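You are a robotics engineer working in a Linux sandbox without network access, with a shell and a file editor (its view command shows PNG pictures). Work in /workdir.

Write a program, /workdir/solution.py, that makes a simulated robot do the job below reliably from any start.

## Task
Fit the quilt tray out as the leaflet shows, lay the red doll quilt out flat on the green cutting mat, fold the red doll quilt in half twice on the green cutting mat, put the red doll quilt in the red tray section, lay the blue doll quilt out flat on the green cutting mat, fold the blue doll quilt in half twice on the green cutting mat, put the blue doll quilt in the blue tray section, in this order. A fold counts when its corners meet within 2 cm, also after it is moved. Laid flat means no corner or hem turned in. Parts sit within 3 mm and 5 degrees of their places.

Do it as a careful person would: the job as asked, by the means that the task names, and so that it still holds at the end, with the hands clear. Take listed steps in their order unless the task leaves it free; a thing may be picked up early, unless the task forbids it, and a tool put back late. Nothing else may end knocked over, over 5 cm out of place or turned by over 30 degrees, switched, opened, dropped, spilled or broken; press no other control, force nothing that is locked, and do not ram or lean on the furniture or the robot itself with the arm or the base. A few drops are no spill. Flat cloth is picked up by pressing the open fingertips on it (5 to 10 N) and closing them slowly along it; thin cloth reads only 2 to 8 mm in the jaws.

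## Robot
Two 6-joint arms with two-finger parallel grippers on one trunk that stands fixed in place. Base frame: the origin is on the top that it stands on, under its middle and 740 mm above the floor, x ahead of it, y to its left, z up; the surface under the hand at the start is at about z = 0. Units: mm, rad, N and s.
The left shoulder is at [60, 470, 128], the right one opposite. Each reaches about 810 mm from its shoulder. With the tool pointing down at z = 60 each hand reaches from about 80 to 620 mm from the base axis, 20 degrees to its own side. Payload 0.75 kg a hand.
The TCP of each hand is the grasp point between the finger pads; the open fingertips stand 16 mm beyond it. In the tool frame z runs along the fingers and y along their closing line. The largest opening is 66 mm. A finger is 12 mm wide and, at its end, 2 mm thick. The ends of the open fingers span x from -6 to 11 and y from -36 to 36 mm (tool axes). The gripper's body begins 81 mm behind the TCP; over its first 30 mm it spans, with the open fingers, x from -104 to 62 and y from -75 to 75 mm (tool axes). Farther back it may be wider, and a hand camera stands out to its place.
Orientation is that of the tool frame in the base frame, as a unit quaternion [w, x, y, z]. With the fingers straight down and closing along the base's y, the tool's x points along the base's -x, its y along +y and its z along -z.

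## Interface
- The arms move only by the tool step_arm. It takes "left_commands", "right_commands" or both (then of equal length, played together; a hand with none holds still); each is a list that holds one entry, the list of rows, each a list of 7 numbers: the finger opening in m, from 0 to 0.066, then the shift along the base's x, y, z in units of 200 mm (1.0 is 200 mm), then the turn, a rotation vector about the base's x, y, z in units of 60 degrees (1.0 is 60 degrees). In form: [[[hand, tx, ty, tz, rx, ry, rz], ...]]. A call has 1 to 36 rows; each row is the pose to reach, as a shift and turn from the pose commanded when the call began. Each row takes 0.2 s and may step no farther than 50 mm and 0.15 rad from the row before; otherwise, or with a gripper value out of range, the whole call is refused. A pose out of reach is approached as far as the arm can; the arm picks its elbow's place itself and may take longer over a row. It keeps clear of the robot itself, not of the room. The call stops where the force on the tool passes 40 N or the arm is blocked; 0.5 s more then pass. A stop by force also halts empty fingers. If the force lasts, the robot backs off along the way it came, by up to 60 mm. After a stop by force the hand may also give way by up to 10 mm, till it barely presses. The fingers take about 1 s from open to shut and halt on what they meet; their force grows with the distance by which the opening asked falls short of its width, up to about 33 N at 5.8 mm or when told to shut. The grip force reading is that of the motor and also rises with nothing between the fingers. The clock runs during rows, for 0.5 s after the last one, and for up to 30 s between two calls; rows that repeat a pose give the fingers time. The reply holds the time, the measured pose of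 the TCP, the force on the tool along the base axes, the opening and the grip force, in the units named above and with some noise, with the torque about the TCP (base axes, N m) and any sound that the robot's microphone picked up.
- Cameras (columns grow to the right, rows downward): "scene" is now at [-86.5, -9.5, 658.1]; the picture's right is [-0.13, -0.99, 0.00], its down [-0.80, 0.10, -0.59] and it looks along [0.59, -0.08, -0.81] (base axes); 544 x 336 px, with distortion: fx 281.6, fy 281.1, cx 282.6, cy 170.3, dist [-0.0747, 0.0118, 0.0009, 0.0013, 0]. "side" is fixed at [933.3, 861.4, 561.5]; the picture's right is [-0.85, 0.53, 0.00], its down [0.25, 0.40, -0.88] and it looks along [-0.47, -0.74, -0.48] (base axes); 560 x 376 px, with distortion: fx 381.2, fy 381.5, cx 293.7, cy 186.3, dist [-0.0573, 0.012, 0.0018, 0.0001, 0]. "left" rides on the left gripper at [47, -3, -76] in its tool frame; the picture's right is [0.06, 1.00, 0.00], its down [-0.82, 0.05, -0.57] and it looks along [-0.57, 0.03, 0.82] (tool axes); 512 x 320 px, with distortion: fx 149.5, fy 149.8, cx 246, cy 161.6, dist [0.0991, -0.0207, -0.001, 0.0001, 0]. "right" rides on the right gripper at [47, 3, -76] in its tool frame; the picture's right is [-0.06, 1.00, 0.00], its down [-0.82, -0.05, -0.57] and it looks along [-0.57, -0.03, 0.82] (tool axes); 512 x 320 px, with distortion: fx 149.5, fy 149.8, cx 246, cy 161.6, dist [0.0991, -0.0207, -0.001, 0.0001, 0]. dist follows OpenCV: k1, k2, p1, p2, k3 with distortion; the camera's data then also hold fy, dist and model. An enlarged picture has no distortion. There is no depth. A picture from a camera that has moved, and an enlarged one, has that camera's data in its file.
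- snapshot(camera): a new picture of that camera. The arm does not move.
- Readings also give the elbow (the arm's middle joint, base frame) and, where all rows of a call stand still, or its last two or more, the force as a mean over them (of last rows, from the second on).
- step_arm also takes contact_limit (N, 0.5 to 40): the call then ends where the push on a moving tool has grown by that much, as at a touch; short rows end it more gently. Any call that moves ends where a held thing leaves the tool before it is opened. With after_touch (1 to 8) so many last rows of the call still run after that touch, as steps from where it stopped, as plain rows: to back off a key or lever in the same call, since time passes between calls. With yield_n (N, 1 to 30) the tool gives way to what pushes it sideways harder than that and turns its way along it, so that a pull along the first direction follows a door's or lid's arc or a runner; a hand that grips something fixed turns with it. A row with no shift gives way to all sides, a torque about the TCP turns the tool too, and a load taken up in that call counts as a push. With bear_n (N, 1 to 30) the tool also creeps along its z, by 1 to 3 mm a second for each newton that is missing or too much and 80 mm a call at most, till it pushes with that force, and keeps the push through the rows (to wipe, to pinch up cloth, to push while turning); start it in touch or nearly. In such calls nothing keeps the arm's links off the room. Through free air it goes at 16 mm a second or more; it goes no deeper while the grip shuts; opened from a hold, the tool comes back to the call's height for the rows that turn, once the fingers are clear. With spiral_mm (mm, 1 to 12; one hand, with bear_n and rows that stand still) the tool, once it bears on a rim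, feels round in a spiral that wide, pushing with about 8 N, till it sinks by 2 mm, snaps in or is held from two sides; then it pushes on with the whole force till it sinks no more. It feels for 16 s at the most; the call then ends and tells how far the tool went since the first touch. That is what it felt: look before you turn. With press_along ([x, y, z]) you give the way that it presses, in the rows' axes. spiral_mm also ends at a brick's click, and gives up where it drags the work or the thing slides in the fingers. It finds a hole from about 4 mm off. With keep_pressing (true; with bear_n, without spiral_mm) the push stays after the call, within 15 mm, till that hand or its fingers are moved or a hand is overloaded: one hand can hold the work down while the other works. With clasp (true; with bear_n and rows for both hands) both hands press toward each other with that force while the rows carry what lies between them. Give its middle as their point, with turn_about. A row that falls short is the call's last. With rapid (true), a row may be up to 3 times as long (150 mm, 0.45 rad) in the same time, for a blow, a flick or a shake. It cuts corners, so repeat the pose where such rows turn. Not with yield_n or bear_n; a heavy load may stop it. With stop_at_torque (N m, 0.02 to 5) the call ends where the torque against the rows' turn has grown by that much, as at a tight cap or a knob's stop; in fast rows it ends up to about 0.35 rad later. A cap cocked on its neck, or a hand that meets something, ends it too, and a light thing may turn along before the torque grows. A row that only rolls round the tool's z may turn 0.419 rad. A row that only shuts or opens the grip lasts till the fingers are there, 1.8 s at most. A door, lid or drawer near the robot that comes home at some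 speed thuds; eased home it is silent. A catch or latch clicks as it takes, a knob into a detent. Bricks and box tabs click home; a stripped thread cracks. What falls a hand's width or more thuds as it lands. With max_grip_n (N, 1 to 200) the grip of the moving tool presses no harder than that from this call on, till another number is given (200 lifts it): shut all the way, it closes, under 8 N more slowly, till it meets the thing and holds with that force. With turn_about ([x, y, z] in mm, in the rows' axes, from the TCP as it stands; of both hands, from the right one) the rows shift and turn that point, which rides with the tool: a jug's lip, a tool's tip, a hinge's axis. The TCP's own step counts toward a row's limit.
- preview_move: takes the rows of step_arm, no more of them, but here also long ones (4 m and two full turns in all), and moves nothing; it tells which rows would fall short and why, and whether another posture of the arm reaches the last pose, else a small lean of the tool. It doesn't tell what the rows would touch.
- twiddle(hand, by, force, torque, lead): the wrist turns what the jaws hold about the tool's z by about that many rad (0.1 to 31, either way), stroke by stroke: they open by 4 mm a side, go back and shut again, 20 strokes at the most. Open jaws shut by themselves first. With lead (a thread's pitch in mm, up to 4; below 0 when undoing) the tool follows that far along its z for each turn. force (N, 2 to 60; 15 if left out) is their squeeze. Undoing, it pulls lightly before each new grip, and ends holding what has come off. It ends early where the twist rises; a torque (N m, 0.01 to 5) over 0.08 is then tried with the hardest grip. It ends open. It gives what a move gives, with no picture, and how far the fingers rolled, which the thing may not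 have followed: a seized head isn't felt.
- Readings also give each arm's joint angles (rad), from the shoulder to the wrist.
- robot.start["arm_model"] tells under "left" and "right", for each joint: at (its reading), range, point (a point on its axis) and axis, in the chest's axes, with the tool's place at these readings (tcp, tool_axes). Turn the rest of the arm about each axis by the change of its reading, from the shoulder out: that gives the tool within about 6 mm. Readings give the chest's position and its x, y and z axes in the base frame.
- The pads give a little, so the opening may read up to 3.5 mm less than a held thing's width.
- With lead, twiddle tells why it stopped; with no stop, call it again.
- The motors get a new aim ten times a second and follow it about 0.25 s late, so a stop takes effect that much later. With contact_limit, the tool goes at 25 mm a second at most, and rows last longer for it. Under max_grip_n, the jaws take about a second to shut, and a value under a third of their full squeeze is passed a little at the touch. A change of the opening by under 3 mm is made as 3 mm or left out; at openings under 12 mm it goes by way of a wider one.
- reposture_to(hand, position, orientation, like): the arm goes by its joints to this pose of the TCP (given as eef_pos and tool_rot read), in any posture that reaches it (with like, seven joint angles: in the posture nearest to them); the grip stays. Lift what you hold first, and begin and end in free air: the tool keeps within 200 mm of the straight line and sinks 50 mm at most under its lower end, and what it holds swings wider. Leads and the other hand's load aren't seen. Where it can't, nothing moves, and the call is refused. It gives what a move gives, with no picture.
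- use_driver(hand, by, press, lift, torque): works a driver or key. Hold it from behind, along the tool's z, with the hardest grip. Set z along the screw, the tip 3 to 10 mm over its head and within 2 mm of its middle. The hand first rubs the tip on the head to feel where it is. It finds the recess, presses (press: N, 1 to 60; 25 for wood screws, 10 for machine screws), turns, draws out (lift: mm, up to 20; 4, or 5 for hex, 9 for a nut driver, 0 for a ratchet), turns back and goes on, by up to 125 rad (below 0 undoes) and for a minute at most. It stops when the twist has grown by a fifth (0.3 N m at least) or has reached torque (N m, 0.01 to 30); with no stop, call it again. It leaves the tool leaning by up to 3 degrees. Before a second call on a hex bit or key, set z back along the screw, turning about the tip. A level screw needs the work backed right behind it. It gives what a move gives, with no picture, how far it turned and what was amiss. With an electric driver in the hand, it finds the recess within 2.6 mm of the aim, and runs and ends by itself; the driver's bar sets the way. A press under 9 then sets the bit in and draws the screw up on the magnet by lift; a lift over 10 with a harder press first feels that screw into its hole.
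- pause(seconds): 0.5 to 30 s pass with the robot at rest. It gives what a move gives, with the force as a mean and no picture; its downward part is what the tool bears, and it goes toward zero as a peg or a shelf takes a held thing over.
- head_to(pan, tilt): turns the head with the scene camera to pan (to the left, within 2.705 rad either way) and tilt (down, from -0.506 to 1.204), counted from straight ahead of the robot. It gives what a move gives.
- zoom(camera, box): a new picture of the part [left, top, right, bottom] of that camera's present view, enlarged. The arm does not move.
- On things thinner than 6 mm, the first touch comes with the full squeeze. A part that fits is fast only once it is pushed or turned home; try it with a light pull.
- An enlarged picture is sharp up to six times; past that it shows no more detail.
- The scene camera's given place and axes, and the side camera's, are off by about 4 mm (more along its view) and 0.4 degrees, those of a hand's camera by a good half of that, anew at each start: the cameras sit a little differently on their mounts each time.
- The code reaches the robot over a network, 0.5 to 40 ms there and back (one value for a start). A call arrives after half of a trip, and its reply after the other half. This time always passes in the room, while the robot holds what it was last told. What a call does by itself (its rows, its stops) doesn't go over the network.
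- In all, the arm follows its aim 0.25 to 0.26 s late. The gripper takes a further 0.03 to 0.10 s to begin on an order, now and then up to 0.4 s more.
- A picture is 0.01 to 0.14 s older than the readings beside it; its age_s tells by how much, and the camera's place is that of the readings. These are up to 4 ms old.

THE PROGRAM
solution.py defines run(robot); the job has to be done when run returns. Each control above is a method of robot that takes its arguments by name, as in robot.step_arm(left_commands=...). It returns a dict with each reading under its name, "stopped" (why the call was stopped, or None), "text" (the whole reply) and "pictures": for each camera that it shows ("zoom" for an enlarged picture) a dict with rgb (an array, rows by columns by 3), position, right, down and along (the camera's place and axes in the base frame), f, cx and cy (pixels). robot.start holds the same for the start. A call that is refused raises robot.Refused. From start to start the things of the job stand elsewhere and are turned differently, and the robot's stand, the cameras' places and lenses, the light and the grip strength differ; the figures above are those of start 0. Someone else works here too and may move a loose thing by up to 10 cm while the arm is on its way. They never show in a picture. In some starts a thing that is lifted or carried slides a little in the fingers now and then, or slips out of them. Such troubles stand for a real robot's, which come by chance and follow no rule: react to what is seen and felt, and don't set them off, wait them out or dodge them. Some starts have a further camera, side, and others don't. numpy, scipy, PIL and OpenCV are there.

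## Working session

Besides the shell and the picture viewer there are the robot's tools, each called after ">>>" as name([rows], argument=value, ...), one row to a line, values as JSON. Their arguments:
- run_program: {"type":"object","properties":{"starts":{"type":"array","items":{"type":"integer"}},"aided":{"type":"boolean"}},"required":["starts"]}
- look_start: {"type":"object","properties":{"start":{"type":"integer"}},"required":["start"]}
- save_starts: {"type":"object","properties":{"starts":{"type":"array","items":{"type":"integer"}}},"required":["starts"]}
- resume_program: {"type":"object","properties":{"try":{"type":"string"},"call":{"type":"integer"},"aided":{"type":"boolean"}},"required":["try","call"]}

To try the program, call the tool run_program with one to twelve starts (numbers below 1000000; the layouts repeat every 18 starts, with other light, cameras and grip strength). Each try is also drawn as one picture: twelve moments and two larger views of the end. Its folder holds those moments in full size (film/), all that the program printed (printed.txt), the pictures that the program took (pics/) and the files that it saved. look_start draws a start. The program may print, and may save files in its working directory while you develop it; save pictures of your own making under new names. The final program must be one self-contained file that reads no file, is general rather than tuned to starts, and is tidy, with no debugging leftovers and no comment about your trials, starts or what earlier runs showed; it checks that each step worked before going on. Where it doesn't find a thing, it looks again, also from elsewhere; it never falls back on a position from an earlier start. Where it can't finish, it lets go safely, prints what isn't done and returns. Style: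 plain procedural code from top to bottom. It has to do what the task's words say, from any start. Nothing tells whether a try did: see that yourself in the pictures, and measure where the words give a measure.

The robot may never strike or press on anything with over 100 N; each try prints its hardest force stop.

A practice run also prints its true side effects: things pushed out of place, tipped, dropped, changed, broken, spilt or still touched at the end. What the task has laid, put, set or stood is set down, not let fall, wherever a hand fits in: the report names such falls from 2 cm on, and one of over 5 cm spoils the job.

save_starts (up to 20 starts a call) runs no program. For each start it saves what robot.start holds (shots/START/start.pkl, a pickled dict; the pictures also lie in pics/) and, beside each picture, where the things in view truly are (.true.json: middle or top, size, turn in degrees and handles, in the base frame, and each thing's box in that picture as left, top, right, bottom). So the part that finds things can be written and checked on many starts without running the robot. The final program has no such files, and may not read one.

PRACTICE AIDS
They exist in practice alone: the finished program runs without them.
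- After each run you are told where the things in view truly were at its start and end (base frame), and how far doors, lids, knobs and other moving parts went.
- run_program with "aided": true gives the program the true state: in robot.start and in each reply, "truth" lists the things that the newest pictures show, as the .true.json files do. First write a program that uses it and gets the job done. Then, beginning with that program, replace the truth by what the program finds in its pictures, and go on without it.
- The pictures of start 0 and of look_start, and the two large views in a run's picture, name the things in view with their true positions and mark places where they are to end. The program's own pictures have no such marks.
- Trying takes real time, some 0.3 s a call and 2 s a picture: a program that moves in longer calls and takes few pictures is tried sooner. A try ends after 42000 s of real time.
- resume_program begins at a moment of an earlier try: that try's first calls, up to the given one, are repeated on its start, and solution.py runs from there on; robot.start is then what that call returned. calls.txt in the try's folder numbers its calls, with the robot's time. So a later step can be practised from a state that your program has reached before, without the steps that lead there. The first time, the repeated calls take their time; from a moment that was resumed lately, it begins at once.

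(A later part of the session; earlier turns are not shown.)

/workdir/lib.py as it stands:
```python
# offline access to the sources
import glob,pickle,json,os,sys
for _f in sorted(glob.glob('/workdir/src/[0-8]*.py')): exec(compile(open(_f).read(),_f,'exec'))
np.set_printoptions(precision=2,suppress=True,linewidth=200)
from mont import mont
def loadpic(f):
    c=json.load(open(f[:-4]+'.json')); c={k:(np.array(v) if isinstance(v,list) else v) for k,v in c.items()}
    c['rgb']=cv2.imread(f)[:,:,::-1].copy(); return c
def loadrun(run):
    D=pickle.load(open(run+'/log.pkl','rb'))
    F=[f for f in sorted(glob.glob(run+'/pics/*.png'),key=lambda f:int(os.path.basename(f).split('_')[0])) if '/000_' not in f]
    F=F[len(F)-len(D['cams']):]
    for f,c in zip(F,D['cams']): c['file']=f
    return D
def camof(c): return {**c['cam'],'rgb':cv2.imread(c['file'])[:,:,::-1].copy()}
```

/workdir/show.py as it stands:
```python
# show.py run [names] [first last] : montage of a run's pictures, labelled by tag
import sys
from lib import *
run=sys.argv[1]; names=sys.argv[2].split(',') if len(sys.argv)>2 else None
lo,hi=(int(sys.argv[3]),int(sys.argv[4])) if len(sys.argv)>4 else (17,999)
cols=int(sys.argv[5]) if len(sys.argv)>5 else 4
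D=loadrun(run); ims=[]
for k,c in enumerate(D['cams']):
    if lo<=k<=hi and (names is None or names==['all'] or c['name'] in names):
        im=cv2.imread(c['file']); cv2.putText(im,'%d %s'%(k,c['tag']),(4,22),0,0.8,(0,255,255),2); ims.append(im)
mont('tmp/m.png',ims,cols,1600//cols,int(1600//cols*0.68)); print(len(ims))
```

```bash
cd /workdir && cat src/00_head.py src/10_arm.py src/20_camera.py
```

```text
"""Fits out the quilt tray, then flattens, folds and stows the two doll quilts.

Lengths are in mm and angles in rad. A hand's pose is the six numbers
(x, y, z of the fingertips, yaw, lean toward x, lean toward y). At yaw 0 the
fingers close along y and the hand's camera looks ahead, along x.
"""
import cv2
import numpy as np
from scipy import ndimage
from scipy.spatial.transform import Rotation

HANDS = ("left", "right")
SIDE = {"left": 1.0, "right": -1.0}
SHOULDER = {hand: np.array([60.0, 470.0 * SIDE[hand], 128.0]) for hand in HANDS}
PARK = {hand: np.array([250.0, 490.0 * SIDE[hand], 200.0, 0, 0, 0]) for hand in HANDS}
UPPER_ARM, FOREARM, WRIST_TO_TIP, TCP_TO_TIP = 306.0, 300.0, 216.0, 16.0
WRIST_REACH = 572.0
JOINT_PLAY = np.array([3.0, 10.0, 10.0, 3.0, 4.0, 3.0]) / 1000
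RUN_UP = np.array([18.0, 45.0, 40.0, 28.0, 28.0, 28.0]) / 1000
FINGERS_DOWN = np.diag([-1.0, 1.0, -1.0])
UP = np.array([0.0, 0.0, 1.0])
WIDE_OPEN = 66.0

MAT_HALF, MAT_GRID = 190.0, 60.0
FLOOR, HOLDER_TOP, NOTCH, GROOVE = 6.0, 8.0, 44.0, 12.0
# Tones against the mat's, and their spread.
COLOURS = {"cedar": ((0.5, 0.78, -0.12), (0.13, 0.3, 0.3)), "lavender": ((0.83, 0, -0.08), (0.2, 0.2, 0.4)),
           "pale": ((0.2, 0.3, 0.25), (0.18, 0.3, 0.25)), "red": ((1.0, 0.95, -0.52), (0.2, 0.25, 0.5)),
           "blue": ((0.53, -0.39, -0.3), (0.15, 0.2, 0.5))}

state = {}


class Unfinished(Exception):
    """A step could not be completed."""


# ---------------------------------------------------------------- geometry

def unit(vector):
    return vector / max(np.linalg.norm(vector), 1e-9)


def heading(angle):
    return np.array([np.cos(angle), np.sin(angle)])


def bearing(vector):
    return np.arctan2(vector[1], vector[0])


def wrap(angle, period=2 * np.pi):
    return (angle + period / 2) % period - period / 2


def spin(rotation_vector):
    return Rotation.from_rotvec(rotation_vector).as_matrix()


def spin_between(before, after):
    return Rotation.from_matrix(after @ before.T).as_rotvec()


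def turned(points, angle):
    """Plane points turned about the origin."""
    return np.asarray(points) @ spin(angle * UP)[:2, :2].T


def at_height(points, z):
    points = np.asarray(points, float)[..., :2]
    return np.concatenate([points, np.broadcast_to(z, points.shape[:-1])[..., None]], -1)


def raised(pose, by):
    return pose + np.array([0, 0, by, 0, 0, 0])


# ---------------------------------------------------------------- arms

def call(name, **arguments):
    reply = getattr(state["robot"], name)(**arguments)
    state["readings"].update(reply)
    return reply


def tool_axes(pose):
    return spin([pose[5], -pose[4], 0]) @ spin(pose[3] * UP) @ FINGERS_DOWN


def outward(hand, point):
    """The bearing of a point as seen from the hand's shoulder."""
    return bearing(point[:2] - SHOULDER[hand][:2])


def pose_of(hand, tip, axes):
    lean = unit(axes[:2, 2]) * np.arccos(np.clip(-axes[2, 2], -1, 1))
    upright = spin([-lean[1], lean[0], 0]) @ axes @ FINGERS_DOWN
    middle = outward(hand, tip)
    return np.r_[tip, middle + wrap(bearing(upright[:, 0]) - middle), lean]


def wrist_distance(hand, pose):
    return np.linalg.norm(pose[:3] - WRIST_TO_TIP * tool_axes(pose)[:, 2] - SHOULDER[hand])


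def reaching(hand, point, yaw, least_lean=0.0, level=False, reach=WRIST_REACH):
    """The pose at a point that leans outward no more than the reach needs.

    With level, it leans only so that both fingertips stay equally high.
    """
    away = heading(outward(hand, point))
    if level:
        away = heading(yaw) * np.sign(heading(yaw) @ away)
    for lean in np.arange(least_lean, 1.45, 0.02):
        pose = np.r_[point, yaw, away * lean]
        if wrist_distance(hand, pose) < reach:
            break
    return pose


def jacobian(hand, tip, axes):
    """How the fingertips shift and turn with each of the six joints."""
    shoulder = SHOULDER[hand]
    wrist = tip - WRIST_TO_TIP * axes[:, 2]
    line = unit(wrist - shoulder)
    length = np.clip(np.linalg.norm(wrist - shoulder), 100, 600)
    across = unit(np.cross(UP, line))
    part = (length ** 2 + UPPER_ARM ** 2 - FOREARM ** 2) / (2 * length)
    elbow = shoulder + line * part + np.cross(line, across) * np.sqrt(UPPER_ARM ** 2 - part ** 2)
    fore = unit(wrist - elbow)
    joints = np.array([UP, across, across, fore, unit(np.cross(fore, axes[:, 2])), axes[:, 2]])
    pivots = np.array([shoulder, shoulder, elbow, wrist, wrist, tip])
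    return np.vstack([np.cross(joints, tip - pivots).T, joints.T])


def error_terms(hand, tip, axes):
    """The pose error per unit of each joint, tool and base offset."""
    none, eye = np.zeros((3, 3)), np.eye(3)
    lever = np.cross(eye, tip - SHOULDER[hand]).T
    return np.hstack([0.03 * jacobian(hand, tip, axes),
                      np.block([[3 * axes, none], [none, 0.005 * axes]]),
                      np.block([[6 * eye, 0.012 * lever], [none, 0.012 * eye]])])


def pose_error(hand, tip, axes):
    return error_terms(hand, tip, axes) @ state["offsets"][hand]


def read_tool(hand):
    """The fingertips' place and the tool's axes as the motors read them."""
    w, x, y, z = state["readings"][hand + "_tool_rot"]
    axes = Rotation.from_quat([x, y, z, w]).as_matrix()
    return np.array(state["readings"][hand + "_eef_pos"]) + TCP_TO_TIP * axes[:, 2], axes


def true_tool(hand):
    tip, axes = read_tool(hand)
    error = pose_error(hand, tip, axes)
    return tip + error[:3], spin(error[3:]) @ axes


def where(hand):
    return pose_of(hand, *true_tool(hand))


def as_read(hand, pose):
    """What the motors will read when the hand truly is at a pose."""
    tip, axes = pose[:3], tool_axes(pose)
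    for _ in range(2):
        error = pose_error(hand, tip, axes)
        tip, axes = pose[:3] - error[:3], spin(-error[3:]) @ tool_axes(pose)
    return tip, axes


def gap(hand):
    return state["readings"][hand + "_finger_gap"]


def joint_turns(joints, shift):
    weight = np.array([1, 1, 1, 200, 200, 200.0])
    return np.linalg.lstsq(joints * weight[:, None], shift * weight, rcond=1e-2)[0]


def rows_along(hand, poses, run_up=None):
    """The step_arm rows through poses, the first of which is the present one.

    A joint that changes direction is sent farther by its play. With run_up
    (a distance per pose), all joints come to the last pose the way they sink.
    """
    slack, sent, before = state["slack"][hand], [], None
    for index, pose in enumerate(poses):
        tip, axes = as_read(hand, pose)
        joints, back = jacobian(hand, tip, axes), 0.0
        if before and run_up:
            slack = np.where(joint_turns(joints, np.r_[-UP, 0, 0, 0]) < -3e-4, -1.0, 1.0)
            back = run_up[index] * RUN_UP
        elif before:
            turns = joint_turns(joints, np.r_[tip - before[0], spin_between(before[1], axes)])
            slack = np.clip(slack + np.clip(turns / 4e-4, -1, 1), -1, 1)
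        before = tip, axes
        extra = joints @ ((JOINT_PLAY - back) * slack)
        axes = spin(extra[3:]) @ axes
        sent.append((tip + extra[:3] - TCP_TO_TIP * axes[:, 2], axes))
    state["slack"][hand] = slack
    return [np.r_[state["opening"][hand] / 1000, (tcp - sent[0][0]) / 200,
                  spin_between(sent[0][1], axes) / (np.pi / 3)].tolist() for tcp, axes in sent[1:]]


def move(ways, step=34.0, rest=0, **options):
    """Moves hands together, each through its pose or poses; tells why it was stopped, if it was."""
    ways = {hand: np.vstack([where(hand), way]) for hand, way in ways.items()}
    legs = np.array([np.diff(way, axis=0) for way in ways.values()])
    length = np.linalg.norm(legs[..., :3], axis=2) / step
    turn = (abs(legs[..., 3]) + np.linalg.norm(legs[..., 4:], axis=2)) / 0.11
    marks = np.r_[0, np.cumsum(np.maximum(length, turn).max(0) + 1e-6)]
    times = np.linspace(0, marks[-1], max(2, int(np.ceil(marks[-1]))) + 1)
    times = np.r_[times, [marks[-1]] * rest]
    poses = {hand: np.array([np.interp(times, marks, column) for column in way.T]).T
             for hand, way in ways.items()}
    for first in range(0, len(times) - 1, 36):
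        commands = {hand + "_commands": [rows_along(hand, poses[hand][first:first + 37])] for hand in ways}
        stopped = call("step_arm", **commands, **options)["stopped"]
        if stopped:
            return stopped
    return None


def miss(hand, goal):
    """How far a hand is from a pose; height and turns count for less."""
    return np.linalg.norm((where(hand) - goal) * [1, 1, 0.3, 40, 40, 40])


def settle(goals, within=0.6, tries=3):
    """Brings hands in free air exactly to poses: they back off upward and creep in."""
    run_up = [0, 0.2, 0.6, 1, 1, 0.7, 0.45, 0.28, 0.16, 0.08, 0.03, 0]
    far = {hand: goal for hand, goal in goals.items() if miss(hand, goal) > 8}
    if far:
        move(far)
    for _ in range(tries):
        commands = {}
        for hand, goal in goals.items():
            poses = [*np.linspace(where(hand), goal, 4), *[goal] * 8]
            commands[hand + "_commands"] = [rows_along(hand, poses, run_up)]
        call("step_arm", **commands)
        goals = {hand: goal for hand, goal in goals.items() if miss(hand, goal) > within}
        if not goals:
            return


def hold_still(hands, rows=1, **options):
    commands = {hand + "_commands": [[[state["opening"][hand] / 1000] + [0.0] * 6] * rows] for hand in hands}
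    return call("step_arm", **commands, **options)["stopped"]


def grip(hands, opening, **options):
    for hand in hands:
        state["opening"][hand] = opening
    return hold_still(hands, **options)


def park(hands=HANDS):
    """Takes hands up and out to the sides, clear of the work and of the scene camera's view."""
    ways = {}
    for hand in hands:
        now = where(hand)
        if np.linalg.norm(now[:3] - PARK[hand][:3]) > 40:
            ways[hand] = [reaching(hand, at_height(now, max(now[2], 130)), now[3], np.hypot(*now[4:])), PARK[hand]]
    if ways:
        move(ways)


# ---------------------------------------------------------------- cameras

def project(camera, points):
    """The pixels at which points are seen."""
    offset = np.asarray(points, float) - camera["position"]
    depth = np.maximum(offset @ camera["along"], 1.0)
    x, y = offset @ camera["right"] / depth, offset @ camera["down"] / depth
    if "dist" in camera:
        k1, k2, p1, p2 = camera["dist"][:4]
        r = x * x + y * y
        scale = 1 + k1 * np.minimum(r, 3.5) + k2 * np.minimum(r, 3.5) ** 2
        x, y = (x * scale + 2 * p1 * x * y + p2 * (r + 2 * x * x),
                y * scale + 2 * p2 * x * y + p1 * (r + 2 * y * y))
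    return np.stack([camera["f"] * x + camera["cx"], camera.get("fy", camera["f"]) * y + camera["cy"]], -1)


def rays(camera, pixels):
    lens = np.array([[camera["f"], 0, camera["cx"]], [0, camera.get("fy", camera["f"]), camera["cy"]], [0, 0, 1]])
    plain = cv2.undistortPointsIter(np.asarray(pixels, float).reshape(-1, 1, 2), lens,
                                    np.array(camera.get("dist", np.zeros(5))), None, None, (3, 30, 1e-6))[:, 0]
    return plain[:, :1] * camera["right"] + plain[:, 1:] * camera["down"] + camera["along"]


def on_plane(origin, directions, z=0.0):
    """Where rays from a point meet a level plane."""
    return (origin + directions * (z - origin[2]) / np.minimum(directions[:, 2:], -1e-3))[:, :2]


def shifted(camera, twist, pivot):
    """A camera shifted and turned about a pivot."""
    rotation = spin(twist[3:])
    axes = {key: rotation @ camera[key] for key in ("right", "down", "along")}
    return {**camera, **axes, "position": pivot + twist[:3] + rotation @ (camera["position"] - pivot)}


def corrected(name, camera):
    """A camera's data with what is known of its error taken out."""
    camera = {**camera, "mat colour": state["mat colour"].get(name)}
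    if name == "scene":
        return shifted(camera, state["scene error"], camera["position"])
    tip, axes = read_tool(name)
    return shifted(camera, pose_error(name, tip, axes), tip)


def present_view(name):
    """The corrected data of a camera as it stands now."""
    camera, tip, axes = state["mounts"][name]
    if name != "scene":
        tip_now, axes_now = read_tool(name)
        camera = shifted(camera, np.r_[tip_now - tip, spin_between(axes, axes_now)], tip)
    return corrected(name, camera)


def snapshot(name):
    camera = call("snapshot", camera=name)["pictures"][name]
    state["mounts"][name] = (camera, *(read_tool(name) if name in HANDS else (None, None)))
    return corrected(name, camera)


def zoom(name, points):
    """An enlarged picture that takes in the points."""
    view = present_view(name)
    size = np.array(view["rgb"].shape[1::-1])
    pixels = project(view, points)
    low = np.clip(pixels.min(0), 0, size - 40)
    high = np.clip(pixels.max(0), low + 40, size)
    reply = call("zoom", camera=name, box=[int(value) for value in (*low, *high)])
    return corrected(name, reply["pictures"]["zoom"])


def from_above(camera, low, high, z=0.0, scale=1.0):
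    """A level patch of the room as a map: rows run along x, columns along y."""
    grid = np.stack(np.meshgrid(np.arange(low[0], high[0], scale), np.arange(low[1], high[1], scale),
                                indexing="ij"), -1)
    pixels = project(camera, at_height(grid, z)).astype(np.float32)
    return cv2.remap(np.ascontiguousarray(camera["rgb"]), pixels[..., 0], pixels[..., 1], cv2.INTER_LINEAR)


def hue_mask(rgb, hues, least_saturation, least_value=50, blur=1.0):
    """The pixels whose hue (in degrees) lies in a range."""
    hsv = cv2.cvtColor(cv2.GaussianBlur(np.ascontiguousarray(rgb), (0, 0), blur), cv2.COLOR_RGB2HSV_FULL)
    inside = (hsv[..., 0] * (360 / 256) - hues[0]) % 360 <= hues[1] - hues[0]
    return inside & (hsv[..., 1] >= least_saturation) & (hsv[..., 2] >= least_value)


def largest(mask):
    labels, count = ndimage.label(mask)
    if not count:
        return mask
    return labels == 1 + np.argmax(np.bincount(labels.ravel())[1:])


# ---------------------------------------------------------------- calibration on the mat's grid

def green(rgb):
    return hue_mask(rgb, (78, 182), 26, blur=1.5)


def tones(rgb):
    """How magenta, how warm and how bright pixels are, on a log scale."""
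    return np.log(rgb + 10.0) @ np.array([[1, 1, 0], [-2, 0, 1], [1, -1, 0]])


def note_mat_colour(name, camera):
    state["mat colour"][name] = np.median(tones(camera["rgb"][largest(green(camera["rgb"]))]), 0)


def grid_marks(camera):
    """Pixels on the mat's bright lines, and the lines' normals there."""
    inside = ndimage.binary_erosion(largest(ndimage.binary_closing(green(camera["rgb"]), iterations=2)), iterations=4)
    light = np.log(camera["rgb"][..., :2].mean(2) + 10.0)
    du, dv, duu, dvv, duv = (ndimage.gaussian_filter(light, 1.3, order=order)
                             for order in ((0, 1), (1, 0), (0, 2), (2, 0), (1, 1)))
    bend = (duu + dvv) / 2 - np.hypot((duu - dvv) / 2, duv)
    angle = 0.5 * np.arctan2(-2 * duv, dvv - duu)
    normal = np.stack([np.cos(angle), np.sin(angle)], -1)
    to_crest = -(du * normal[..., 0] + dv * normal[..., 1]) / np.minimum(bend, -1e-9)
    crest = inside & (abs(to_crest) < 0.55) & (bend < 0)
    if crest.sum() < 500:
        return np.zeros((0, 2)), np.zeros((0, 2))
    crest &= bend < np.percentile(bend[crest], 18)
    return np.argwhere(crest)[:, ::-1] + to_crest[crest, None] * normal[crest], normal[crest]


def on_mat(points):
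    """Plane points in the mat's own axes."""
    return turned(points - state["mat"][:2], -state["mat"][2])


def fit_grid(camera, pivot):
    """The camera's error by the mat's grid, and its covariance; None where the grid doesn't fit."""
    pixels, normals = grid_marks(camera)
    if len(pixels) < 150:
        return None
    directions = rays(camera, pixels)

    def landing(directions, twist):
        origin = pivot + twist[:3] + spin(twist[3:]) @ (camera["position"] - pivot)
        return on_mat(on_plane(origin, directions @ spin(twist[3:]).T))

    still, index = np.zeros(6), np.arange(len(pixels))
    spots = landing(directions, still)
    tangent = landing(rays(camera, pixels + normals[:, ::-1] * [-1, 1]), still) - spots
    axis = (abs(tangent[:, 0]) > abs(tangent[:, 1])).astype(int)
    per_pixel = abs(landing(rays(camera, pixels + normals), still) - spots)[index, axis].clip(0.3)
    prior = np.diag(np.array([8, 8, 8, 0.06, 0.06, 0.06]) ** -2.0)
    best = (0.25, None)
    for tilt in ((0, 0), (0.05, 0), (-0.05, 0), (0, 0.05), (0, -0.05)):
        twist = np.r_[0, 0, 0, tilt, 0]
        for width in (12, 8, 8, 5, 5, 3, 3, 2, 1, 1, 0.6, 0.6):
            across = landing(directions, twist)[index, axis]
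            off = (across - np.clip(np.round(across / MAT_GRID), -3, 3) * MAT_GRID) / per_pixel
            slope = np.stack([(landing(directions, twist + nudge)[index, axis] - across) / per_pixel / 1e-4
                              for nudge in np.eye(6) * 1e-4], 1)
            weight = 0.1 / (width * (1 + (off / width) ** 2)) ** 2
            covariance = np.linalg.inv(slope.T @ (slope * weight[:, None]) + prior)
            twist = twist - covariance @ (slope.T @ (weight * off) + prior @ twist)
            twist[:2] = turned(wrap(turned(twist[:2], -state["mat"][2]), MAT_GRID), state["mat"][2])
        share = np.mean(abs(off) < 0.8) - 5 * np.mean(abs(landing(directions, twist)).max(1) > MAT_HALF + 5)
        if share > best[0] + 0.02:
            best = (share, (twist, covariance))
    return best[1]


def square_around(middle, half, z=0.0):
    return at_height(middle[:2] + half * np.array([[-1, -1], [-1, 1], [1, 1], [1, -1]]), z)


def find_mat():
    """Finds the mat with the scene camera and corrects that camera by the grid."""
    state["scene error"] = np.zeros(6)
    camera = snapshot("scene")
    seen = largest(ndimage.binary_opening(green(camera["rgb"]), iterations=2))
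    if seen.sum() < 2000:
        return False
    points = on_plane(camera["position"], rays(camera, np.argwhere(seen)[:, ::-1]))
    middle, size, angle = cv2.minAreaRect(points.astype(np.float32))
    if not 1.5 * MAT_HALF < min(size) <= max(size) < 2.3 * MAT_HALF:
        return False
    state["mat"] = np.r_[middle, wrap(np.radians(angle), np.pi / 2)]
    camera = zoom("scene", square_around(state["mat"], MAT_HALF + 20))
    pixels, _ = grid_marks(camera)
    if len(pixels) < 150:
        return False
    marks = on_plane(camera["position"], rays(camera, pixels)) - middle
    yaws = state["mat"][2] + np.linspace(-0.08, 0.08, 41)
    phases = np.array([np.exp(2j * np.pi * turned(marks, -yaw) / MAT_GRID).mean(0) for yaw in yaws])
    best = np.argmax(abs(phases).sum(1))
    state["mat"] = np.r_[middle + turned(np.angle(phases[best]) * MAT_GRID / (2 * np.pi), yaws[best]), yaws[best]]
    fit = fit_grid(camera, camera["position"])
    if fit:
        state["scene error"] = fit[0]
        note_mat_colour("scene", camera)
    return fit is not None


def learn_offsets(hand):
    """Improves the hand's error model by one picture of the grid; tells whether that worked."""
    tip, axes = read_tool(hand)
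    camera = snapshot(hand)
    fit = fit_grid(camera, true_tool(hand)[0])
    if fit is None:
        return False
    terms, doubt = error_terms(hand, tip, axes), state["doubt"][hand]
    spread = terms @ doubt @ terms.T + fit[1] + np.diag(np.array([0.4] * 3 + [0.002] * 3) ** 2)
    if fit[0] @ np.linalg.solve(spread, fit[0]) > 80:
        return False
    gain = doubt @ terms.T @ np.linalg.inv(spread)
    state["offsets"][hand] = state["offsets"][hand] + gain @ fit[0]
    state["doubt"][hand] = doubt - gain @ terms @ doubt
    note_mat_colour(hand, camera)
    return True


def calibrate():
    """Ties the scene camera and both hands to the mat."""
    park()
    pan, tilt = state["readings"]["head pan, tilt"]
    for turn in ((0, 0), (0.3, 0), (-0.3, 0), (0, -0.2), (0, 0.2)):
        if any(turn):
            call("head_to", pan=pan + turn[0], tilt=min(tilt + turn[1], 1.2))
        if find_mat():
            break
    else:
        raise Unfinished("the cutting mat was not found")
    stations = ((-60, 120, 150, -0.5, 0), (-150, 130, 120, 0.4, 0), (-120, 40, 110, -0.3, 0.35),
                (20, 110, 110, -1.5, 0), (40, 90, 120, -0.8, 0.3), (-130, 100, 150, -1.3, 0))
    for hand in HANDS:
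        good = 0
        for x, y, z, yaw, lean in stations:
            point = at_height(state["mat"][:2] + [x, y * SIDE[hand]], z)
            move({hand: reaching(hand, point, yaw * SIDE[hand], lean)}, rest=1)
            good += learn_offsets(hand)
        park([hand])
        if good < 2:
            raise Unfinished(f"the {hand} hand's camera could not see the mat's grid")


def begin(robot):
    start = robot.start
    state.clear()
    state.update(robot=robot, readings=dict(start),
                 opening={hand: WIDE_OPEN for hand in HANDS}, slack={hand: np.zeros(6) for hand in HANDS},
                 offsets={hand: np.zeros(18) for hand in HANDS}, doubt={hand: np.eye(18) for hand in HANDS})
    state["mat colour"] = {}
    state["mounts"] = {hand: (start["pictures"][hand], *read_tool(hand)) for hand in HANDS}
```

```bash
cd /workdir && cat exp/dev.py exp/cl.py exp/cl2.py exp/e10_.py
```

```text
# ---- dev hooks
import time, pickle
np.set_printoptions(precision=1,suppress=True,linewidth=200)
LOG=[]; CAMS=[]
def log(*a):
    with open('log.txt','a') as f: print('[%d %.0fs]'%(len(LOG),state['readings']['t']),*a,file=f)
def fmt(p): return '(%.1f %.1f %.1f | %.1f %.1f %.1f)'%(*p[:3],*np.degrees(p[3:]))
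_call=call
def call(name,**kw):
    t=time.time(); r=_call(name,**kw)
    LOG.append(dict(name=name,kw=kw,wall=time.time()-t,r={k:v for k,v in r.items() if k!='pictures'}))
    return r
_move=move
def move(ways,**kw):
    r=_move(ways,**kw)
    for h,w in ways.items():
        g=np.atleast_2d(w)[-1]; log('  move',h,fmt(g),'err',fmt(where(h)-g),'F',state['readings'][h+'_wrist_force'],'gap',gap(h),(r or '')[:90])
    return r
_hold=hold_still
def hold_still(hands,rows=1,**kw):
    r=_hold(hands,rows,**kw)
    for h in hands: log('  hold',h,kw,fmt(where(h)),'F',state['readings'][h+'_wrist_force'],'gap',gap(h),state['readings'][h+'_gripper_force'],(r or '')[:90])
    return r
def _keep(name,c):
    CAMS.append(dict(n=len(LOG),name=name,cam={k:v for k,v in c.items() if k!='rgb'},tools={h:true_tool(h) for h in HANDS},gap={h:gap(h) for h in HANDS},mat=state.get('mat'),truth=state['readings'].get('truth'),tag=state.get('tag')))
    log('  pic',len(CAMS)-1,name)
    return c
_snap,_zoom=snapshot,zoom
def snapshot(name): return _keep(name,_snap(name))
def zoom(name,points): return _keep(name,_zoom(name,points))
_corr=corrected
def corrected(name,camera): return camera if name=='side' else _corr(name,camera)
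def side(points):
    if 'side' in state['robot'].start['pictures']:
        state['mounts']['side']=(state['robot'].start['pictures']['side'],None,None)
        v=state['mounts']['side'][0]; px=project(v,points); lo=np.clip(px.min(0),0,[500,330]); hi=np.clip(px.max(0),lo+40,[560,376])
        return _keep('side',call('zoom',camera='side',box=[int(x) for x in (*lo,*hi)])['pictures']['zoom'])
def truth(name): return [t for t in state['readings'].get('truth',[]) if t['name']==name]
def dump():
    pickle.dump(dict(log=LOG,cams=CAMS,state={k:v for k,v in state.items() if k not in('robot','readings','mounts')}),open('log.pkl','wb'))
def variant(n): return int(round(state['robot'].start['pictures']['scene']['f']*10))%n
def guarded(fn):
    def run(robot):
        import traceback
        w=time.time(); begin(robot)
        try: fn()
        except Exception: log(traceback.format_exc()); print(traceback.format_exc()[-300:])
        dump(); print('wall %.0f sim %.0f'%(time.time()-w,state['readings']['t']))
    return run
def ffmt(f): return 'None' if f is None else '[%.1f %.1f %.1f | yaw %.1f tilt %.1f %.1f]'%(*f[:3,3],np.degrees(yaw_of(f)),*np.degrees(f[2,:2]))
_settle=settle
def settle(goals,**kw):
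    n=len(LOG); _settle(goals,**kw)
    for h,g in goals.items(): log('  settle',h,len(LOG)-n,'calls',fmt(g),'err',fmt(where(h)-g))
_fit=fit_edges
def fit_edges(cams,shape,frame,*a,**kw):
    f,q=_fit(cams,shape,frame,*a,**kw); log('    fit r%.0f'%shape['radius'],len(cams),'q %.2f'%q,ffmt(f),'moved',fmt(twist_between(frame,f))); return f,q
def traced(name):
    fn=globals()[name]
    def g(*a,**kw):
        log(name,'...',*[x['name'] if isinstance(x,dict) and 'name' in x else x for x in a if isinstance(x,(str,float,int)) or (isinstance(x,dict) and 'name' in x)])
        r=fn(*a,**kw)
        log(name,'->',*[(ffmt(x) if getattr(x,'shape',0)==(4,4) else str(x)[:200] if not isinstance(x,(dict,list)) else type(x).__name__) for x in (r if isinstance(r,tuple) else (r,))]); return r
    globals()[name]=g
for _n in ('find_part','take','line_up','push_home','part_at_seat','fit_part'): traced(_n)
def start_number():
    p=state['robot'].start['pictures']
    return {(281.6, 149.5): 0, (288.4, 149.5): 1, (272.3, 149.5): 2, (240.3, 149.5): 3, (292.6, 149.5): 4, (297.2, 149.5): 5, (305.5, 149.5): 6, (259.3, 149.5): 7, (284.0, 149.5): 8, (282.7, 149.5): 9, (308.4, 149.5): 10, (276.9, 149.5): 11, (253.9, 149.5): 12, (288.3, 149.5): 13, (265.3, 149.5): 14, (262.9, 149.5): 15, (299.9, 149.5): 16, (242.8, 149.5): 17}.get((round(p['scene']['f'],2),round(p['left']['f'],2)),-1)
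NAMES={'red':'red doll quilt','blue':'blue doll quilt'}
def peek(colour,pics=True,tag=''):
    state['tag']=tag
    zoom('scene',square_around(state['mat']+[0,20,0],250))
    q=truth(NAMES[colour]); m=truth('green cutting mat')
    if m: state['off']=state['mat'][:2]-m[0]['top'][:2]
    if not q: log('not seen'); return None
    q=q[0]; C=np.array(q['own_corners']); C[:,:2]+=state['off']
    if pics: side(square_around(np.array(q['centre']),170,q['centre'][2]))
    log('PEEK',tag,C.round().astype(int).tolist(),'sides',np.linalg.norm(C-np.roll(C,-1,0),axis=1),'open',q['lies_open'],'top',q['top_z'],{k:v for k,v in q.items() if k not in('name','centre','corners','own_corners','lies_open','top_z','box')})
    return C
def pinch(poses,opening=50,rows=4,press=7,high=110):
    for h in poses: state['opening'][h]=opening
    move({h:[raised(where(h),max(0,high-where(h)[2])),raised(p,high),raised(p,40)] for h,p in poses.items()})
    move({h:raised(p,10) for h,p in poses.items()},step=12,rest=1)
    for h in poses:
        hold_still([h],6,bear_n=press,press_along=[0,0,-1])
        r=call('step_arm',**{h+'_commands':[[[o/1000,0,0,0,0,0,0] for o in np.linspace(opening,0,rows+1)[1:]]]},bear_n=press,press_along=[0,0,-1])
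        state['opening'][h]=0
        log('  closed',h,fmt(where(h)),'gap',gap(h),state['readings'][h+'_wrist_force'],r['stopped'])
def facing(tips,tilt=0.0,level=False):
    line=tips['left'][:2]-tips['right'][:2]; al=bearing(line)
    inward=np.clip((245-np.linalg.norm(line))/230,0,0.75); out={}
    for h in HANDS:
        ahead=al-np.pi*(h=='left'); base=heading(ahead)*inward+tilt*heading(al-np.pi/2)
        away=heading(ahead) if level else heading(outward(h,tips[h]))
        for extra in np.arange(0,1.2,0.02):
            p=np.r_[tips[h],ahead,base+away*extra]
            if wrist_distance(h,p)<WRIST_REACH: break
        out[h]=p
    return out
def pair(x,y,z,span,tilt=0.4):
    return facing({h:np.array([x,y+SIDE[h]*span/2,z]) for h in HANDS},tilt)
def stretch(most=262):
    while span()<most-6:
        before=span(); u=unit(where('left')[:3]-where('right')[:3]); d=min(10,(most-before)/2)
        move({h:where(h)+np.r_[SIDE[h]*u*d,0,0,0] for h in HANDS},step=5)
        log('stretch',before,span())
        if span()-before<0.8*d:
            move({h:where(h)-np.r_[SIDE[h]*u*8,0,0,0] for h in HANDS},step=5); break
    return span()
def go(pairs,**kw): return move({h:[p[h] for p in pairs] for h in HANDS},**kw)
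def span(): return np.linalg.norm(where('left')[:3]-where('right')[:3])
def let_go(hands,opening=24,back=60):
    grip(hands,opening,rows=2)
    move({h:[np.r_[where(h)[:3]-back*tool_axes(where(h))[:,2],where(h)[3:]]] for h in hands},step=15)
def lay(y,sp,x0=550,x1=240,L=285,tilt=0.5,step=25):
    go([pair(x0,y,L+25,sp)])
    go([pair(x0-(x0-x1)*np.sin(t),y,12+(L-12)*np.cos(t),sp,tilt) for t in np.linspace(0.1,np.pi/2,10)],step=step,rest=1)
def corner_grasps(a,b,inward,inset=20,deep=12):
    u=unit(a-b)
    return facing({'left':at_height(a-u*inset+inward*deep,0),'right':at_height(b+u*inset+inward*deep,0)},level=True)
def up(hands,by=90): move({h:raised(where(h),by) for h in hands},step=20)
def cycle(C,my,tag):
    a,b,c,d=far_pair(C)
    pinch(corner_grasps(a,b,unit(c+d-a-b))); snapshot('left'); snapshot('right')
    up(HANDS); sp=span()
    go([pair(500,my+20,320,sp)]); sp=stretch(); peek('red',tag='hang'+tag)
    lay(my+20,sp); peek('red',tag='laid'+tag)
    let_go(HANDS); park(); return peek('red',tag='released'+tag)
def fold_one(C,tag='',short=12,tilt=0.5,height=0.5):
    a,b,c,d=far_pair(C); inward=unit(c+d-a-b)
    G=corner_grasps(a,b,inward); pinch(G)
    u=unit(d-c); T={'left':d-u*20-inward*short,'right':c+u*20-inward*short}
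    way=[]
    for t in np.linspace(0.25,np.pi,12):
        f=(1-np.cos(t))/2
        way.append(facing({h:at_height(G[h][:2]*(1-f)+T[h]*f,18+np.sin(t)*height*(np.linalg.norm(G[h][:2]-T[h])-36)) for h in HANDS},tilt*f))
    go(way,step=20,rest=1); peek('red',tag='fold1 held'+tag)
    let_go(HANDS); park(); return peek('red',tag='fold1'+tag)
def far_pair(C):
    k=int(np.argmax((C+np.roll(C,-1,0))[:,0])); a,b,c,d=np.roll(C,-k,0)[:,:2]
    return (a,b,c,d) if a[1]>b[1] else (b,a,d,c)   # far left, far right, near right, near left
def first_lay(my):
    C=peek('red',tag='start')
    pinch({'left':reaching('left',at_height(C[2]+[-16,14,0],0),-1.0,level=True),'right':reaching('right',at_height(C[3]+[14,14,0],0),1.1,level=True)})
    move({h:raised(where(h),90) for h in HANDS},step=20)
    go([pair(340,my+110,280,165)])
    go([pair(480,my+20,320,165)])
    sp=stretch(); lay(my+20,sp,x1=260); let_go(HANDS); park()
    return peek('red',tag='first')
BITE=16; OPEN=30
def hem_grasps(a,b,inward,inset=18):
    return corner_grasps(a,b,inward,inset,BITE-OPEN/2)
def lay2(y,sp,ell,x1,drag=50,tilt=0.4,step=25):
    x0=x1+ell+drag
    go([pair(x0,y,ell+25,sp,tilt)],rest=2); go([pair(x0,y,ell+18,sp,tilt)])
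    pts=[(40,ell-8),(110,ell-30),(0.78*ell,0.72*ell),(1.05*ell,0.4*ell),(ell+drag-12,30),(ell+drag,12)]
    go([pair(x0-dx,y,z,sp,tilt) for dx,z in pts],step=step,rest=1)
def cycle2(C,my,tag,depth=None):
    a,b,c,d=far_pair(C); w=np.linalg.norm(a-b); depth=275 if w>285 else 300
    pinch(hem_grasps(a,b,unit(c+d-a-b)),OPEN,2)
    up(HANDS); sp=span()
    go([pair(500,my+28,320,sp)]); sp=stretch(575-depth-42); peek('red',tag='hang'+tag)
    lay2(my+28,sp,depth-BITE-2,245); peek('red',tag='laid'+tag)
    let_go(HANDS); park(); return peek('red',tag='released'+tag)
def fold1(C,tag='',short=20,tilt=0.45,height=0.42):
    a,b,c,d=far_pair(C); inward=unit(c+d-a-b)
    G=hem_grasps(a,b,inward); pinch(G,OPEN,2)
    u=unit(d-c); T={'left':d-u*20-inward*short,'right':c+u*20-inward*short}
    way=[]
    for t in np.linspace(0.25,np.pi,12):
        f=(1-np.cos(t))/2
        way.append(facing({h:at_height(G[h][:2]*(1-f)+T[h]*f,18+np.sin(t)*height*np.linalg.norm(G[h][:2]-T[h])) for h in HANDS},tilt*f))
    go(way,step=20,rest=1); peek('red',tag='fold1 held'+tag)
    let_go(HANDS); park(); return peek('red',tag='fold1'+tag)
def fold2(C,tag='',short=20,height=0.42,bite=20,opening=36):
    o=np.argsort(-C[:,1]); L=C[o[:2],:2].mean(0); R=C[o[2:],:2].mean(0); u=unit(R-L); n=turned(u,np.pi/2)
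    h='left'; p=L+n*60+u*(bite-opening/2); t_=R+n*60-u*short; yaw=bearing(n)
    G=reaching(h,at_height(p,0),yaw,level=True); pinch({h:G},opening,2); snapshot(h)
    way=[]
    for t in np.linspace(0.25,np.pi,12):
        f=(1-np.cos(t))/2
        way.append(reaching(h,at_height(p*(1-f)+t_*f,18+14*f+np.sin(t)*height*np.linalg.norm(p-t_)),yaw,reach=590))
    move({h:way[:5]},step=20); peek('red',tag='fold2 mid'+tag)
    move({h:way[5:]},step=20,rest=1); peek('red',tag='fold2 held'+tag)
    grip([h],30,rows=2); peek('red',tag='fold2 open'+tag)
    now=where(h); move({h:[reaching(h,now[:3]+[*(u*20),15],yaw,reach=590),reaching(h,now[:3]+[*(u*20),70],yaw,reach=590)]},step=12)
    park(); return peek('red',tag='fold2'+tag),u,n
def stow(C,u,n,bite=24,opening=42,along=55):
    find_tray(); T=state['tray']; mid=placed(T,[-104,0,0])[:2]; log('section',mid)
    h='right'; K=C[:,:2].mean(0); p=K+n*along-u*(bite-opening/2)
    G=reaching(h,at_height(p,0),bearing(n),level=True); pinch({h:G},opening,2); snapshot(h); peek('red',tag='stow pinched')
    up([h],70); peek('red',tag='stow lifted')
    yaw=yaw_of(T); v=heading(yaw+np.pi/2); c=mid-heading(yaw)*(69-along)
    move({h:[raised(G,215),np.r_[c+v*30,215,yaw,v*0.3]]},step=25,rest=2)
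    def pk(tag):
        state['tag']=tag; zoom('scene',square_around(mid,150)); side(square_around(mid,150,40)); q=truth(NAMES['red'])
        if q: log('PEEK',tag,q[0]['own_corners'],q[0]['centre'],q[0]['top_z'])
    pk('stow over')
    move({h:[np.r_[c+v*s,z,yaw,v*l] for s,z,l in ((30,150,0.3),(10,125,0.4),(-25,90,0.45),(-50,55,0.45),(-55,36,0.45))]},step=15,rest=1); pk('stow down')
    grip([h],28,rows=2); pk('stow open')
    move({h:raised(where(h),80)},step=15); park(); pk('stowed')

def scoop(h,edge,u,lean,bite,clear=10,steps=5,press=6,sink=3,high=110):
    """edge point, u inward unit vector"""
    w=(bite+clear)/np.cos(lean); yaw=outward(h,edge)+wrap(bearing(u)+np.pi/2-outward(h,edge),np.pi)
    p=np.r_[edge+u*(bite-w/2*np.cos(lean)),w/2*np.sin(lean),yaw,u*lean]
    state['opening'][h]=w
    move({h:[raised(where(h),max(0,high-where(h)[2])),raised(p,high),raised(p,45)]})
    move({h:raised(p,10)},step=12,rest=1)
    hold_still([h],6,bear_n=press,press_along=[0,0,-1]); snapshot(h); side(square_around(edge,60,10))
    rows=[]
    for f in np.linspace(0,1,2*steps+1)[1:]:
        rows.append([w*(1-f)/1000,*(u*f*w/2*np.cos(lean)/200),-f*(w/2*np.sin(lean)+sink)/200,0,0,0])
    r=call('step_arm',**{h+'_commands':[rows+[rows[-1]]*2]}); state['opening'][h]=0
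    log('  closed',h,fmt(where(h)),'want',edge+u*bite,'gap',gap(h),state['readings'][h+'_wrist_force'],r['stopped']); snapshot(h); side(square_around(edge,60,10))
    return np.r_[edge+u*bite,0,yaw,u*lean]
def fold2(C,tag='',short=26,height=0.42,bite=22,lean=0.42,along=55):
    o=np.argsort(-C[:,1]); L=C[o[:2],:2].mean(0); R=C[o[2:],:2].mean(0); u=unit(R-L); n=turned(u,np.pi/2)
    h='left'; G=scoop(h,L+n*along,u,lean,bite); p=G[:2]; t_=R+n*along-u*short; yaw=G[3]
    way=[]
    for t in np.linspace(0.25,np.pi,12):
        f=(1-np.cos(t))/2; q=reaching(h,at_height(p*(1-f)+t_*f,18+12*f+np.sin(t)*height*np.linalg.norm(p-t_)),yaw,reach=590)
        if f<0.3: q[4:]=u*lean*(1-f/0.3)
        way.append(q)
    move({h:way[:5]},step=20); peek('red',tag='fold2 mid'+tag)
    move({h:way[5:]},step=20,rest=1); peek('red',tag='fold2 held'+tag)
    grip([h],34); peek('red',tag='fold2 open'+tag)
    now=where(h); move({h:[reaching(h,now[:3]+[*(u*15),20],yaw,reach=590),reaching(h,now[:3]+[*(u*15),70],yaw,reach=590)]},step=12)
    park(); return peek('red',tag='fold2'+tag),u,n
def stow(C,u,n,bite=26,lean=0.5,along=55):
    find_tray(); T=state['tray']; mid=placed(T,[-104,0,0])[:2]; log('section',mid)
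    h='right'; K=C[:,:2].mean(0); K=K+u*((C[:,:2]-K)@u).max()
    G=scoop(h,K+n*along,-u,lean,bite); peek('red',tag='stow pinched')
    up([h],70); peek('red',tag='stow lifted')
    yaw=yaw_of(T); v=heading(yaw+np.pi/2); c=mid-heading(yaw)*(69-along)
    move({h:[raised(G,215),np.r_[c+v*30,215,yaw,v*0.3]]},step=25,rest=2)
    def pk(tag):
        state['tag']=tag; zoom('scene',square_around(mid,150)); side(square_around(mid,150,40)); q=truth(NAMES['red'])
        if q: log('PEEK',tag,q[0]['own_corners'],q[0]['centre'],q[0]['top_z'])
    pk('stow over')
    move({h:[np.r_[c+v*s,z,yaw,v*l] for s,z,l in ((30,150,0.3),(10,125,0.4),(-20,90,0.45),(-42,55,0.45),(-45,30,0.4))]},step=15,rest=1); pk('stow down')
    grip([h],28); pk('stow open')
    move({h:raised(where(h),80)},step=15); park(); pk('stowed')
def watch(p,tag): state['tag']=tag; zoom('left',square_around(p,45,0).tolist()+square_around(p,45,55).tolist())
def scoop2(h,edge,u,lean,bite,w,press=4,steps=6,sink=0,look=True,high=70):
    yaw=outward(h,edge)+wrap(bearing(u)+np.pi/2-outward(h,edge),np.pi)
    p=np.r_[edge+u*(bite-w/2*np.cos(lean)),w/2*np.sin(lean),yaw,u*lean]
    state['opening'][h]=w
    move({h:[raised(where(h),max(0,high-where(h)[2])),raised(p,high),raised(p,30)]})
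    move({h:raised(p,7)},step=12,rest=1)
    hold_still([h],8,bear_n=press,press_along=[0,0,-1])
    def outer(): q=where(h); return np.r_[(q[:2]-edge)@u-gap(h)/2*np.cos(lean),q[2]-gap(h)/2*np.sin(lean)]
    log('  outer',outer())
    for k in range(steps):
        f=(k+1)/steps; o=w*(1-f)
        d=np.r_[u*w/2*np.cos(lean),-(w/2*np.sin(lean)+sink)]/steps/200
        r=call('step_arm',**{h+'_commands':[[[(o+w/steps/2)/1000,*(d/2),0,0,0],[o/1000,*d,0,0,0]]]}); state['opening'][h]=o
        log('  closing gap',gap(h),'outer',outer(),state['readings'][h+'_wrist_force'],r['stopped'])
        if look and k>=1: watch(edge,'gap %.0f'%gap(h))
    hold_still([h],1); log('  closed',gap(h))
    return np.r_[edge+u*bite,0,yaw,u*lean]
def main():
    restore(); my=state['mat'][1]; C=peek('red',False,tag='start'); h='right'
    move({'left':np.array([215,150,70,-np.pi/2,0,-0.6])})
    for lean,bite,w,sink,look in ((0.62,28,52,0,True),(0.78,22,48,0,True)):
        u=heading(-0.07); edge=np.array([C[:,0].min()+4,C[:,1].min()+58])
        G=scoop2(h,edge,u,lean,bite,w,sink=sink,look=look)
        up([h],60); watch(edge,'lifted'); peek('red',False,tag='lifted')
        move({h:raised(G,14)},step=12); grip([h],30); watch(edge,'open')
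        move({h:[np.r_[where(h)[:3]-70*tool_axes(where(h))[:,2],where(h)[3:]]]},step=15); C=peek('red',False,tag='back')
run=guarded(main)
```

>>> resume_program(try="runs/016_start0", call=159, aided=true)

```text
start 0: the program ran to its end; ended at 309 s after 51 calls; force stops 1, the hardest at 40 N; side effects: none; picture: runs/017_start0/film.png
truly, at the start (base frame, mm): oak quilt tray middle [379.0, -368.0, 25.0], turned -87.0 degrees; tray divider middle [290.0, -195.0, 36.0], turned 0.0 degrees; cedar block middle [420.0, -195.0, 24.0], turned 0.0 degrees; lavender block middle [480.0, -195.0, 24.0], turned 0.0 degrees; cedar block middle [540.0, -195.0, 24.0], turned 0.0 degrees; red doll quilt middle [298.0, 268.0, 20.0], its own corners [[296.0, 264.0, 3.0], [377.0, 326.0, 10.0], [418.0, 199.0, 22.0], [221.0, 178.0, 3.0]], 35% lying open; green cutting mat top [380.0, 0.0, 0.0], turned -90.0 degrees; red tray section top [275.0, -373.0, 6.0], turned -87.0 degrees; blue doll quilt middle [548.0, 261.0, 22.0], its own corners [[460.0, 265.0, 3.0], [576.0, 327.0, 3.0], [668.0, 245.0, 9.0], [546.0, 264.0, 74.0]], 28% lying open; blue tray section top [483.0, -362.0, 6.0], turned -87.0 degrees; fittings holder middle [375.0, -195.0, 10.0], turned -90.0 degrees
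truly, at the end (base frame, mm): oak quilt tray middle [379.0, -368.0, 25.0], turned -87.0 degrees; tray divider middle [290.0, -195.0, 36.0], turned 0.0 degrees; cedar block middle [420.0, -195.0, 24.0], turned 0.0 degrees; lavender block middle [480.0, -195.0, 24.0], turned 0.0 degrees; cedar block middle [540.0, -195.0, 24.0], turned 0.0 degrees; red doll quilt middle [285.0, -42.0, 13.0], its own corners [[232.0, -117.0, 3.0], [209.0, -88.0, 16.0], [211.0, -109.0, 11.0], [205.0, -102.0, 5.0]], 27% lying open; green cutting mat top [380.0, 0.0, 0.0], turned -90.0 degrees; red tray section top [275.0, -373.0, 6.0], turned -87.0 degrees; blue doll quilt middle [548.0, 261.0, 22.0], its own corners [[460.0, 265.0, 3.0], [576.0, 327.0, 3.0], [668.0, 245.0, 9.0], [546.0, 264.0, 74.0]], 28% lying open; blue tray section top [483.0, -362.0, 6.0], turned -87.0 degrees; fittings holder middle [375.0, -195.0, 10.0], turned -90.0 degrees
wall 347 sim 309
```

```bash
cd /workdir && grep 'PEEK\|closing\|outer\|closed\|stopped\|hold' runs/017_start0/log.txt | cut -c1-230; python3 show.py runs/017_start0 left 0 80 4
```

```text
[4 263s] PEEK start [[226, -109, 3], [224, -93, 21], [219, -111, 14], [214, -105, 7]] sides [24.2 19.9 10.5 13.3] open 0.27 top 40.0 {}
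[8 276s]   hold right {'bear_n': 4, 'press_along': [0, 0, -1]} (224.9 -55.9 16.4 | 86.7 35.8 -2.4) F [-0.1, 0.0, 6.6] gap 51.7 0.0 
[8 276s]   outer [-14.2   1.4]
[9 277s]   closing gap 43.2 outer [-10.7   1.4] [-2.5, -3.1, 6.3] None
[10 278s]   closing gap 35.0 outer [-3.6  1.4] [-2.0, -1.0, 5.7] None
[12 278s]   closing gap 26.0 outer [3.8 1.7] [-1.2, 0.3, 3.8] None
[14 280s]   closing gap 15.5 outer [11.8  3.2] [-2.0, -2.3, 6.2] None
[16 281s]   closing gap 9.9 outer [19.1  5.7] [-0.1, -0.5, 4.1] stopped in row 2 (right hand): the held thing left the tool; the commanded pose is now the measured one
[18 282s]   closing gap 6.5 outer [21.9  8.4] [-0.3, -1.9, 6.5] None
[20 283s]   hold right {} (242.9 -55.1 10.3 | 86.9 36.5 -2.1) F [-0.9, -1.4, 6.4] gap 6.5 22.1 
[20 283s]   closed 6.5
[23 284s] PEEK lifted [[225, -113, 3], [236, -81, 87], [225, -104, 76], [216, -94, 66]] sides [90.6 27.8 16.8 66.4] open 0.24 top 87.0 {}
[25 291s]   hold right {} (246.2 -57.9 15.3 | 86.0 35.9 -2.5) F [0.0, 2.0, 1.5] gap 30.3 0.1 
[28 293s] PEEK back [[227, -115, 3], [207, -86, 21], [206, -106, 13], [199, -101, 5]] sides [39.6 21.6 11.7 31.4] open 0.27 top 36.0 {}
[31 297s]   hold right {'bear_n': 4, 'press_along': [0, 0, -1]} (208.9 -57.3 19.0 | 86.3 45.0 -2.9) F [-1.5, -0.2, 6.7] gap 47.8 0.0 
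[31 297s]   outer [-11.4   2.1]
[32 298s]   closing gap 40.0 outer [-6.7  2. ] [-1.9, 0.4, 5.5] None
[33 299s]   closing gap 32.1 outer [-2.5  2.1] [-1.9, -1.8, 6.1] None
[35 300s]   closing gap 23.5 outer [4.8 2.2] [-3.0, -0.6, 4.8] None
[37 301s]   closing gap 14.6 outer [10.9  2.2] [-2.1, -3.7, 6.3] None
[39 302s]   closing gap 7.5 outer [15.9  3.6] [-0.9, 1.4, 5.1] None
[41 303s]   closing gap 1.0 outer [19.6  3.5] [-2.1, -1.9, 6.4] None
[43 304s]   hold right {} (223.4 -58.0 3.8 | 86.4 45.0 -2.6) F [-1.6, -1.7, 6.7] gap 1.0 0.0 
[43 304s]   closed 1.0
[46 305s] PEEK lifted [[230, -116, 3], [210, -87, 17], [210, -107, 10], [203, -101, 4]] sides [37.9 21.2 11.  30.9] open 0.27 top 36.0 {}
[48 308s]   hold right {} (224.3 -61.7 15.7 | 86.0 44.6 -2.8) F [0.3, 1.5, 3.2] gap 29.9 0.2 
[51 309s] PEEK back [[230, -116, 3], [207, -87, 16], [209, -108, 11], [203, -101, 5]] sides [39.2 21.7 11.  31. ] open 0.27 top 35.0 {}
15
```

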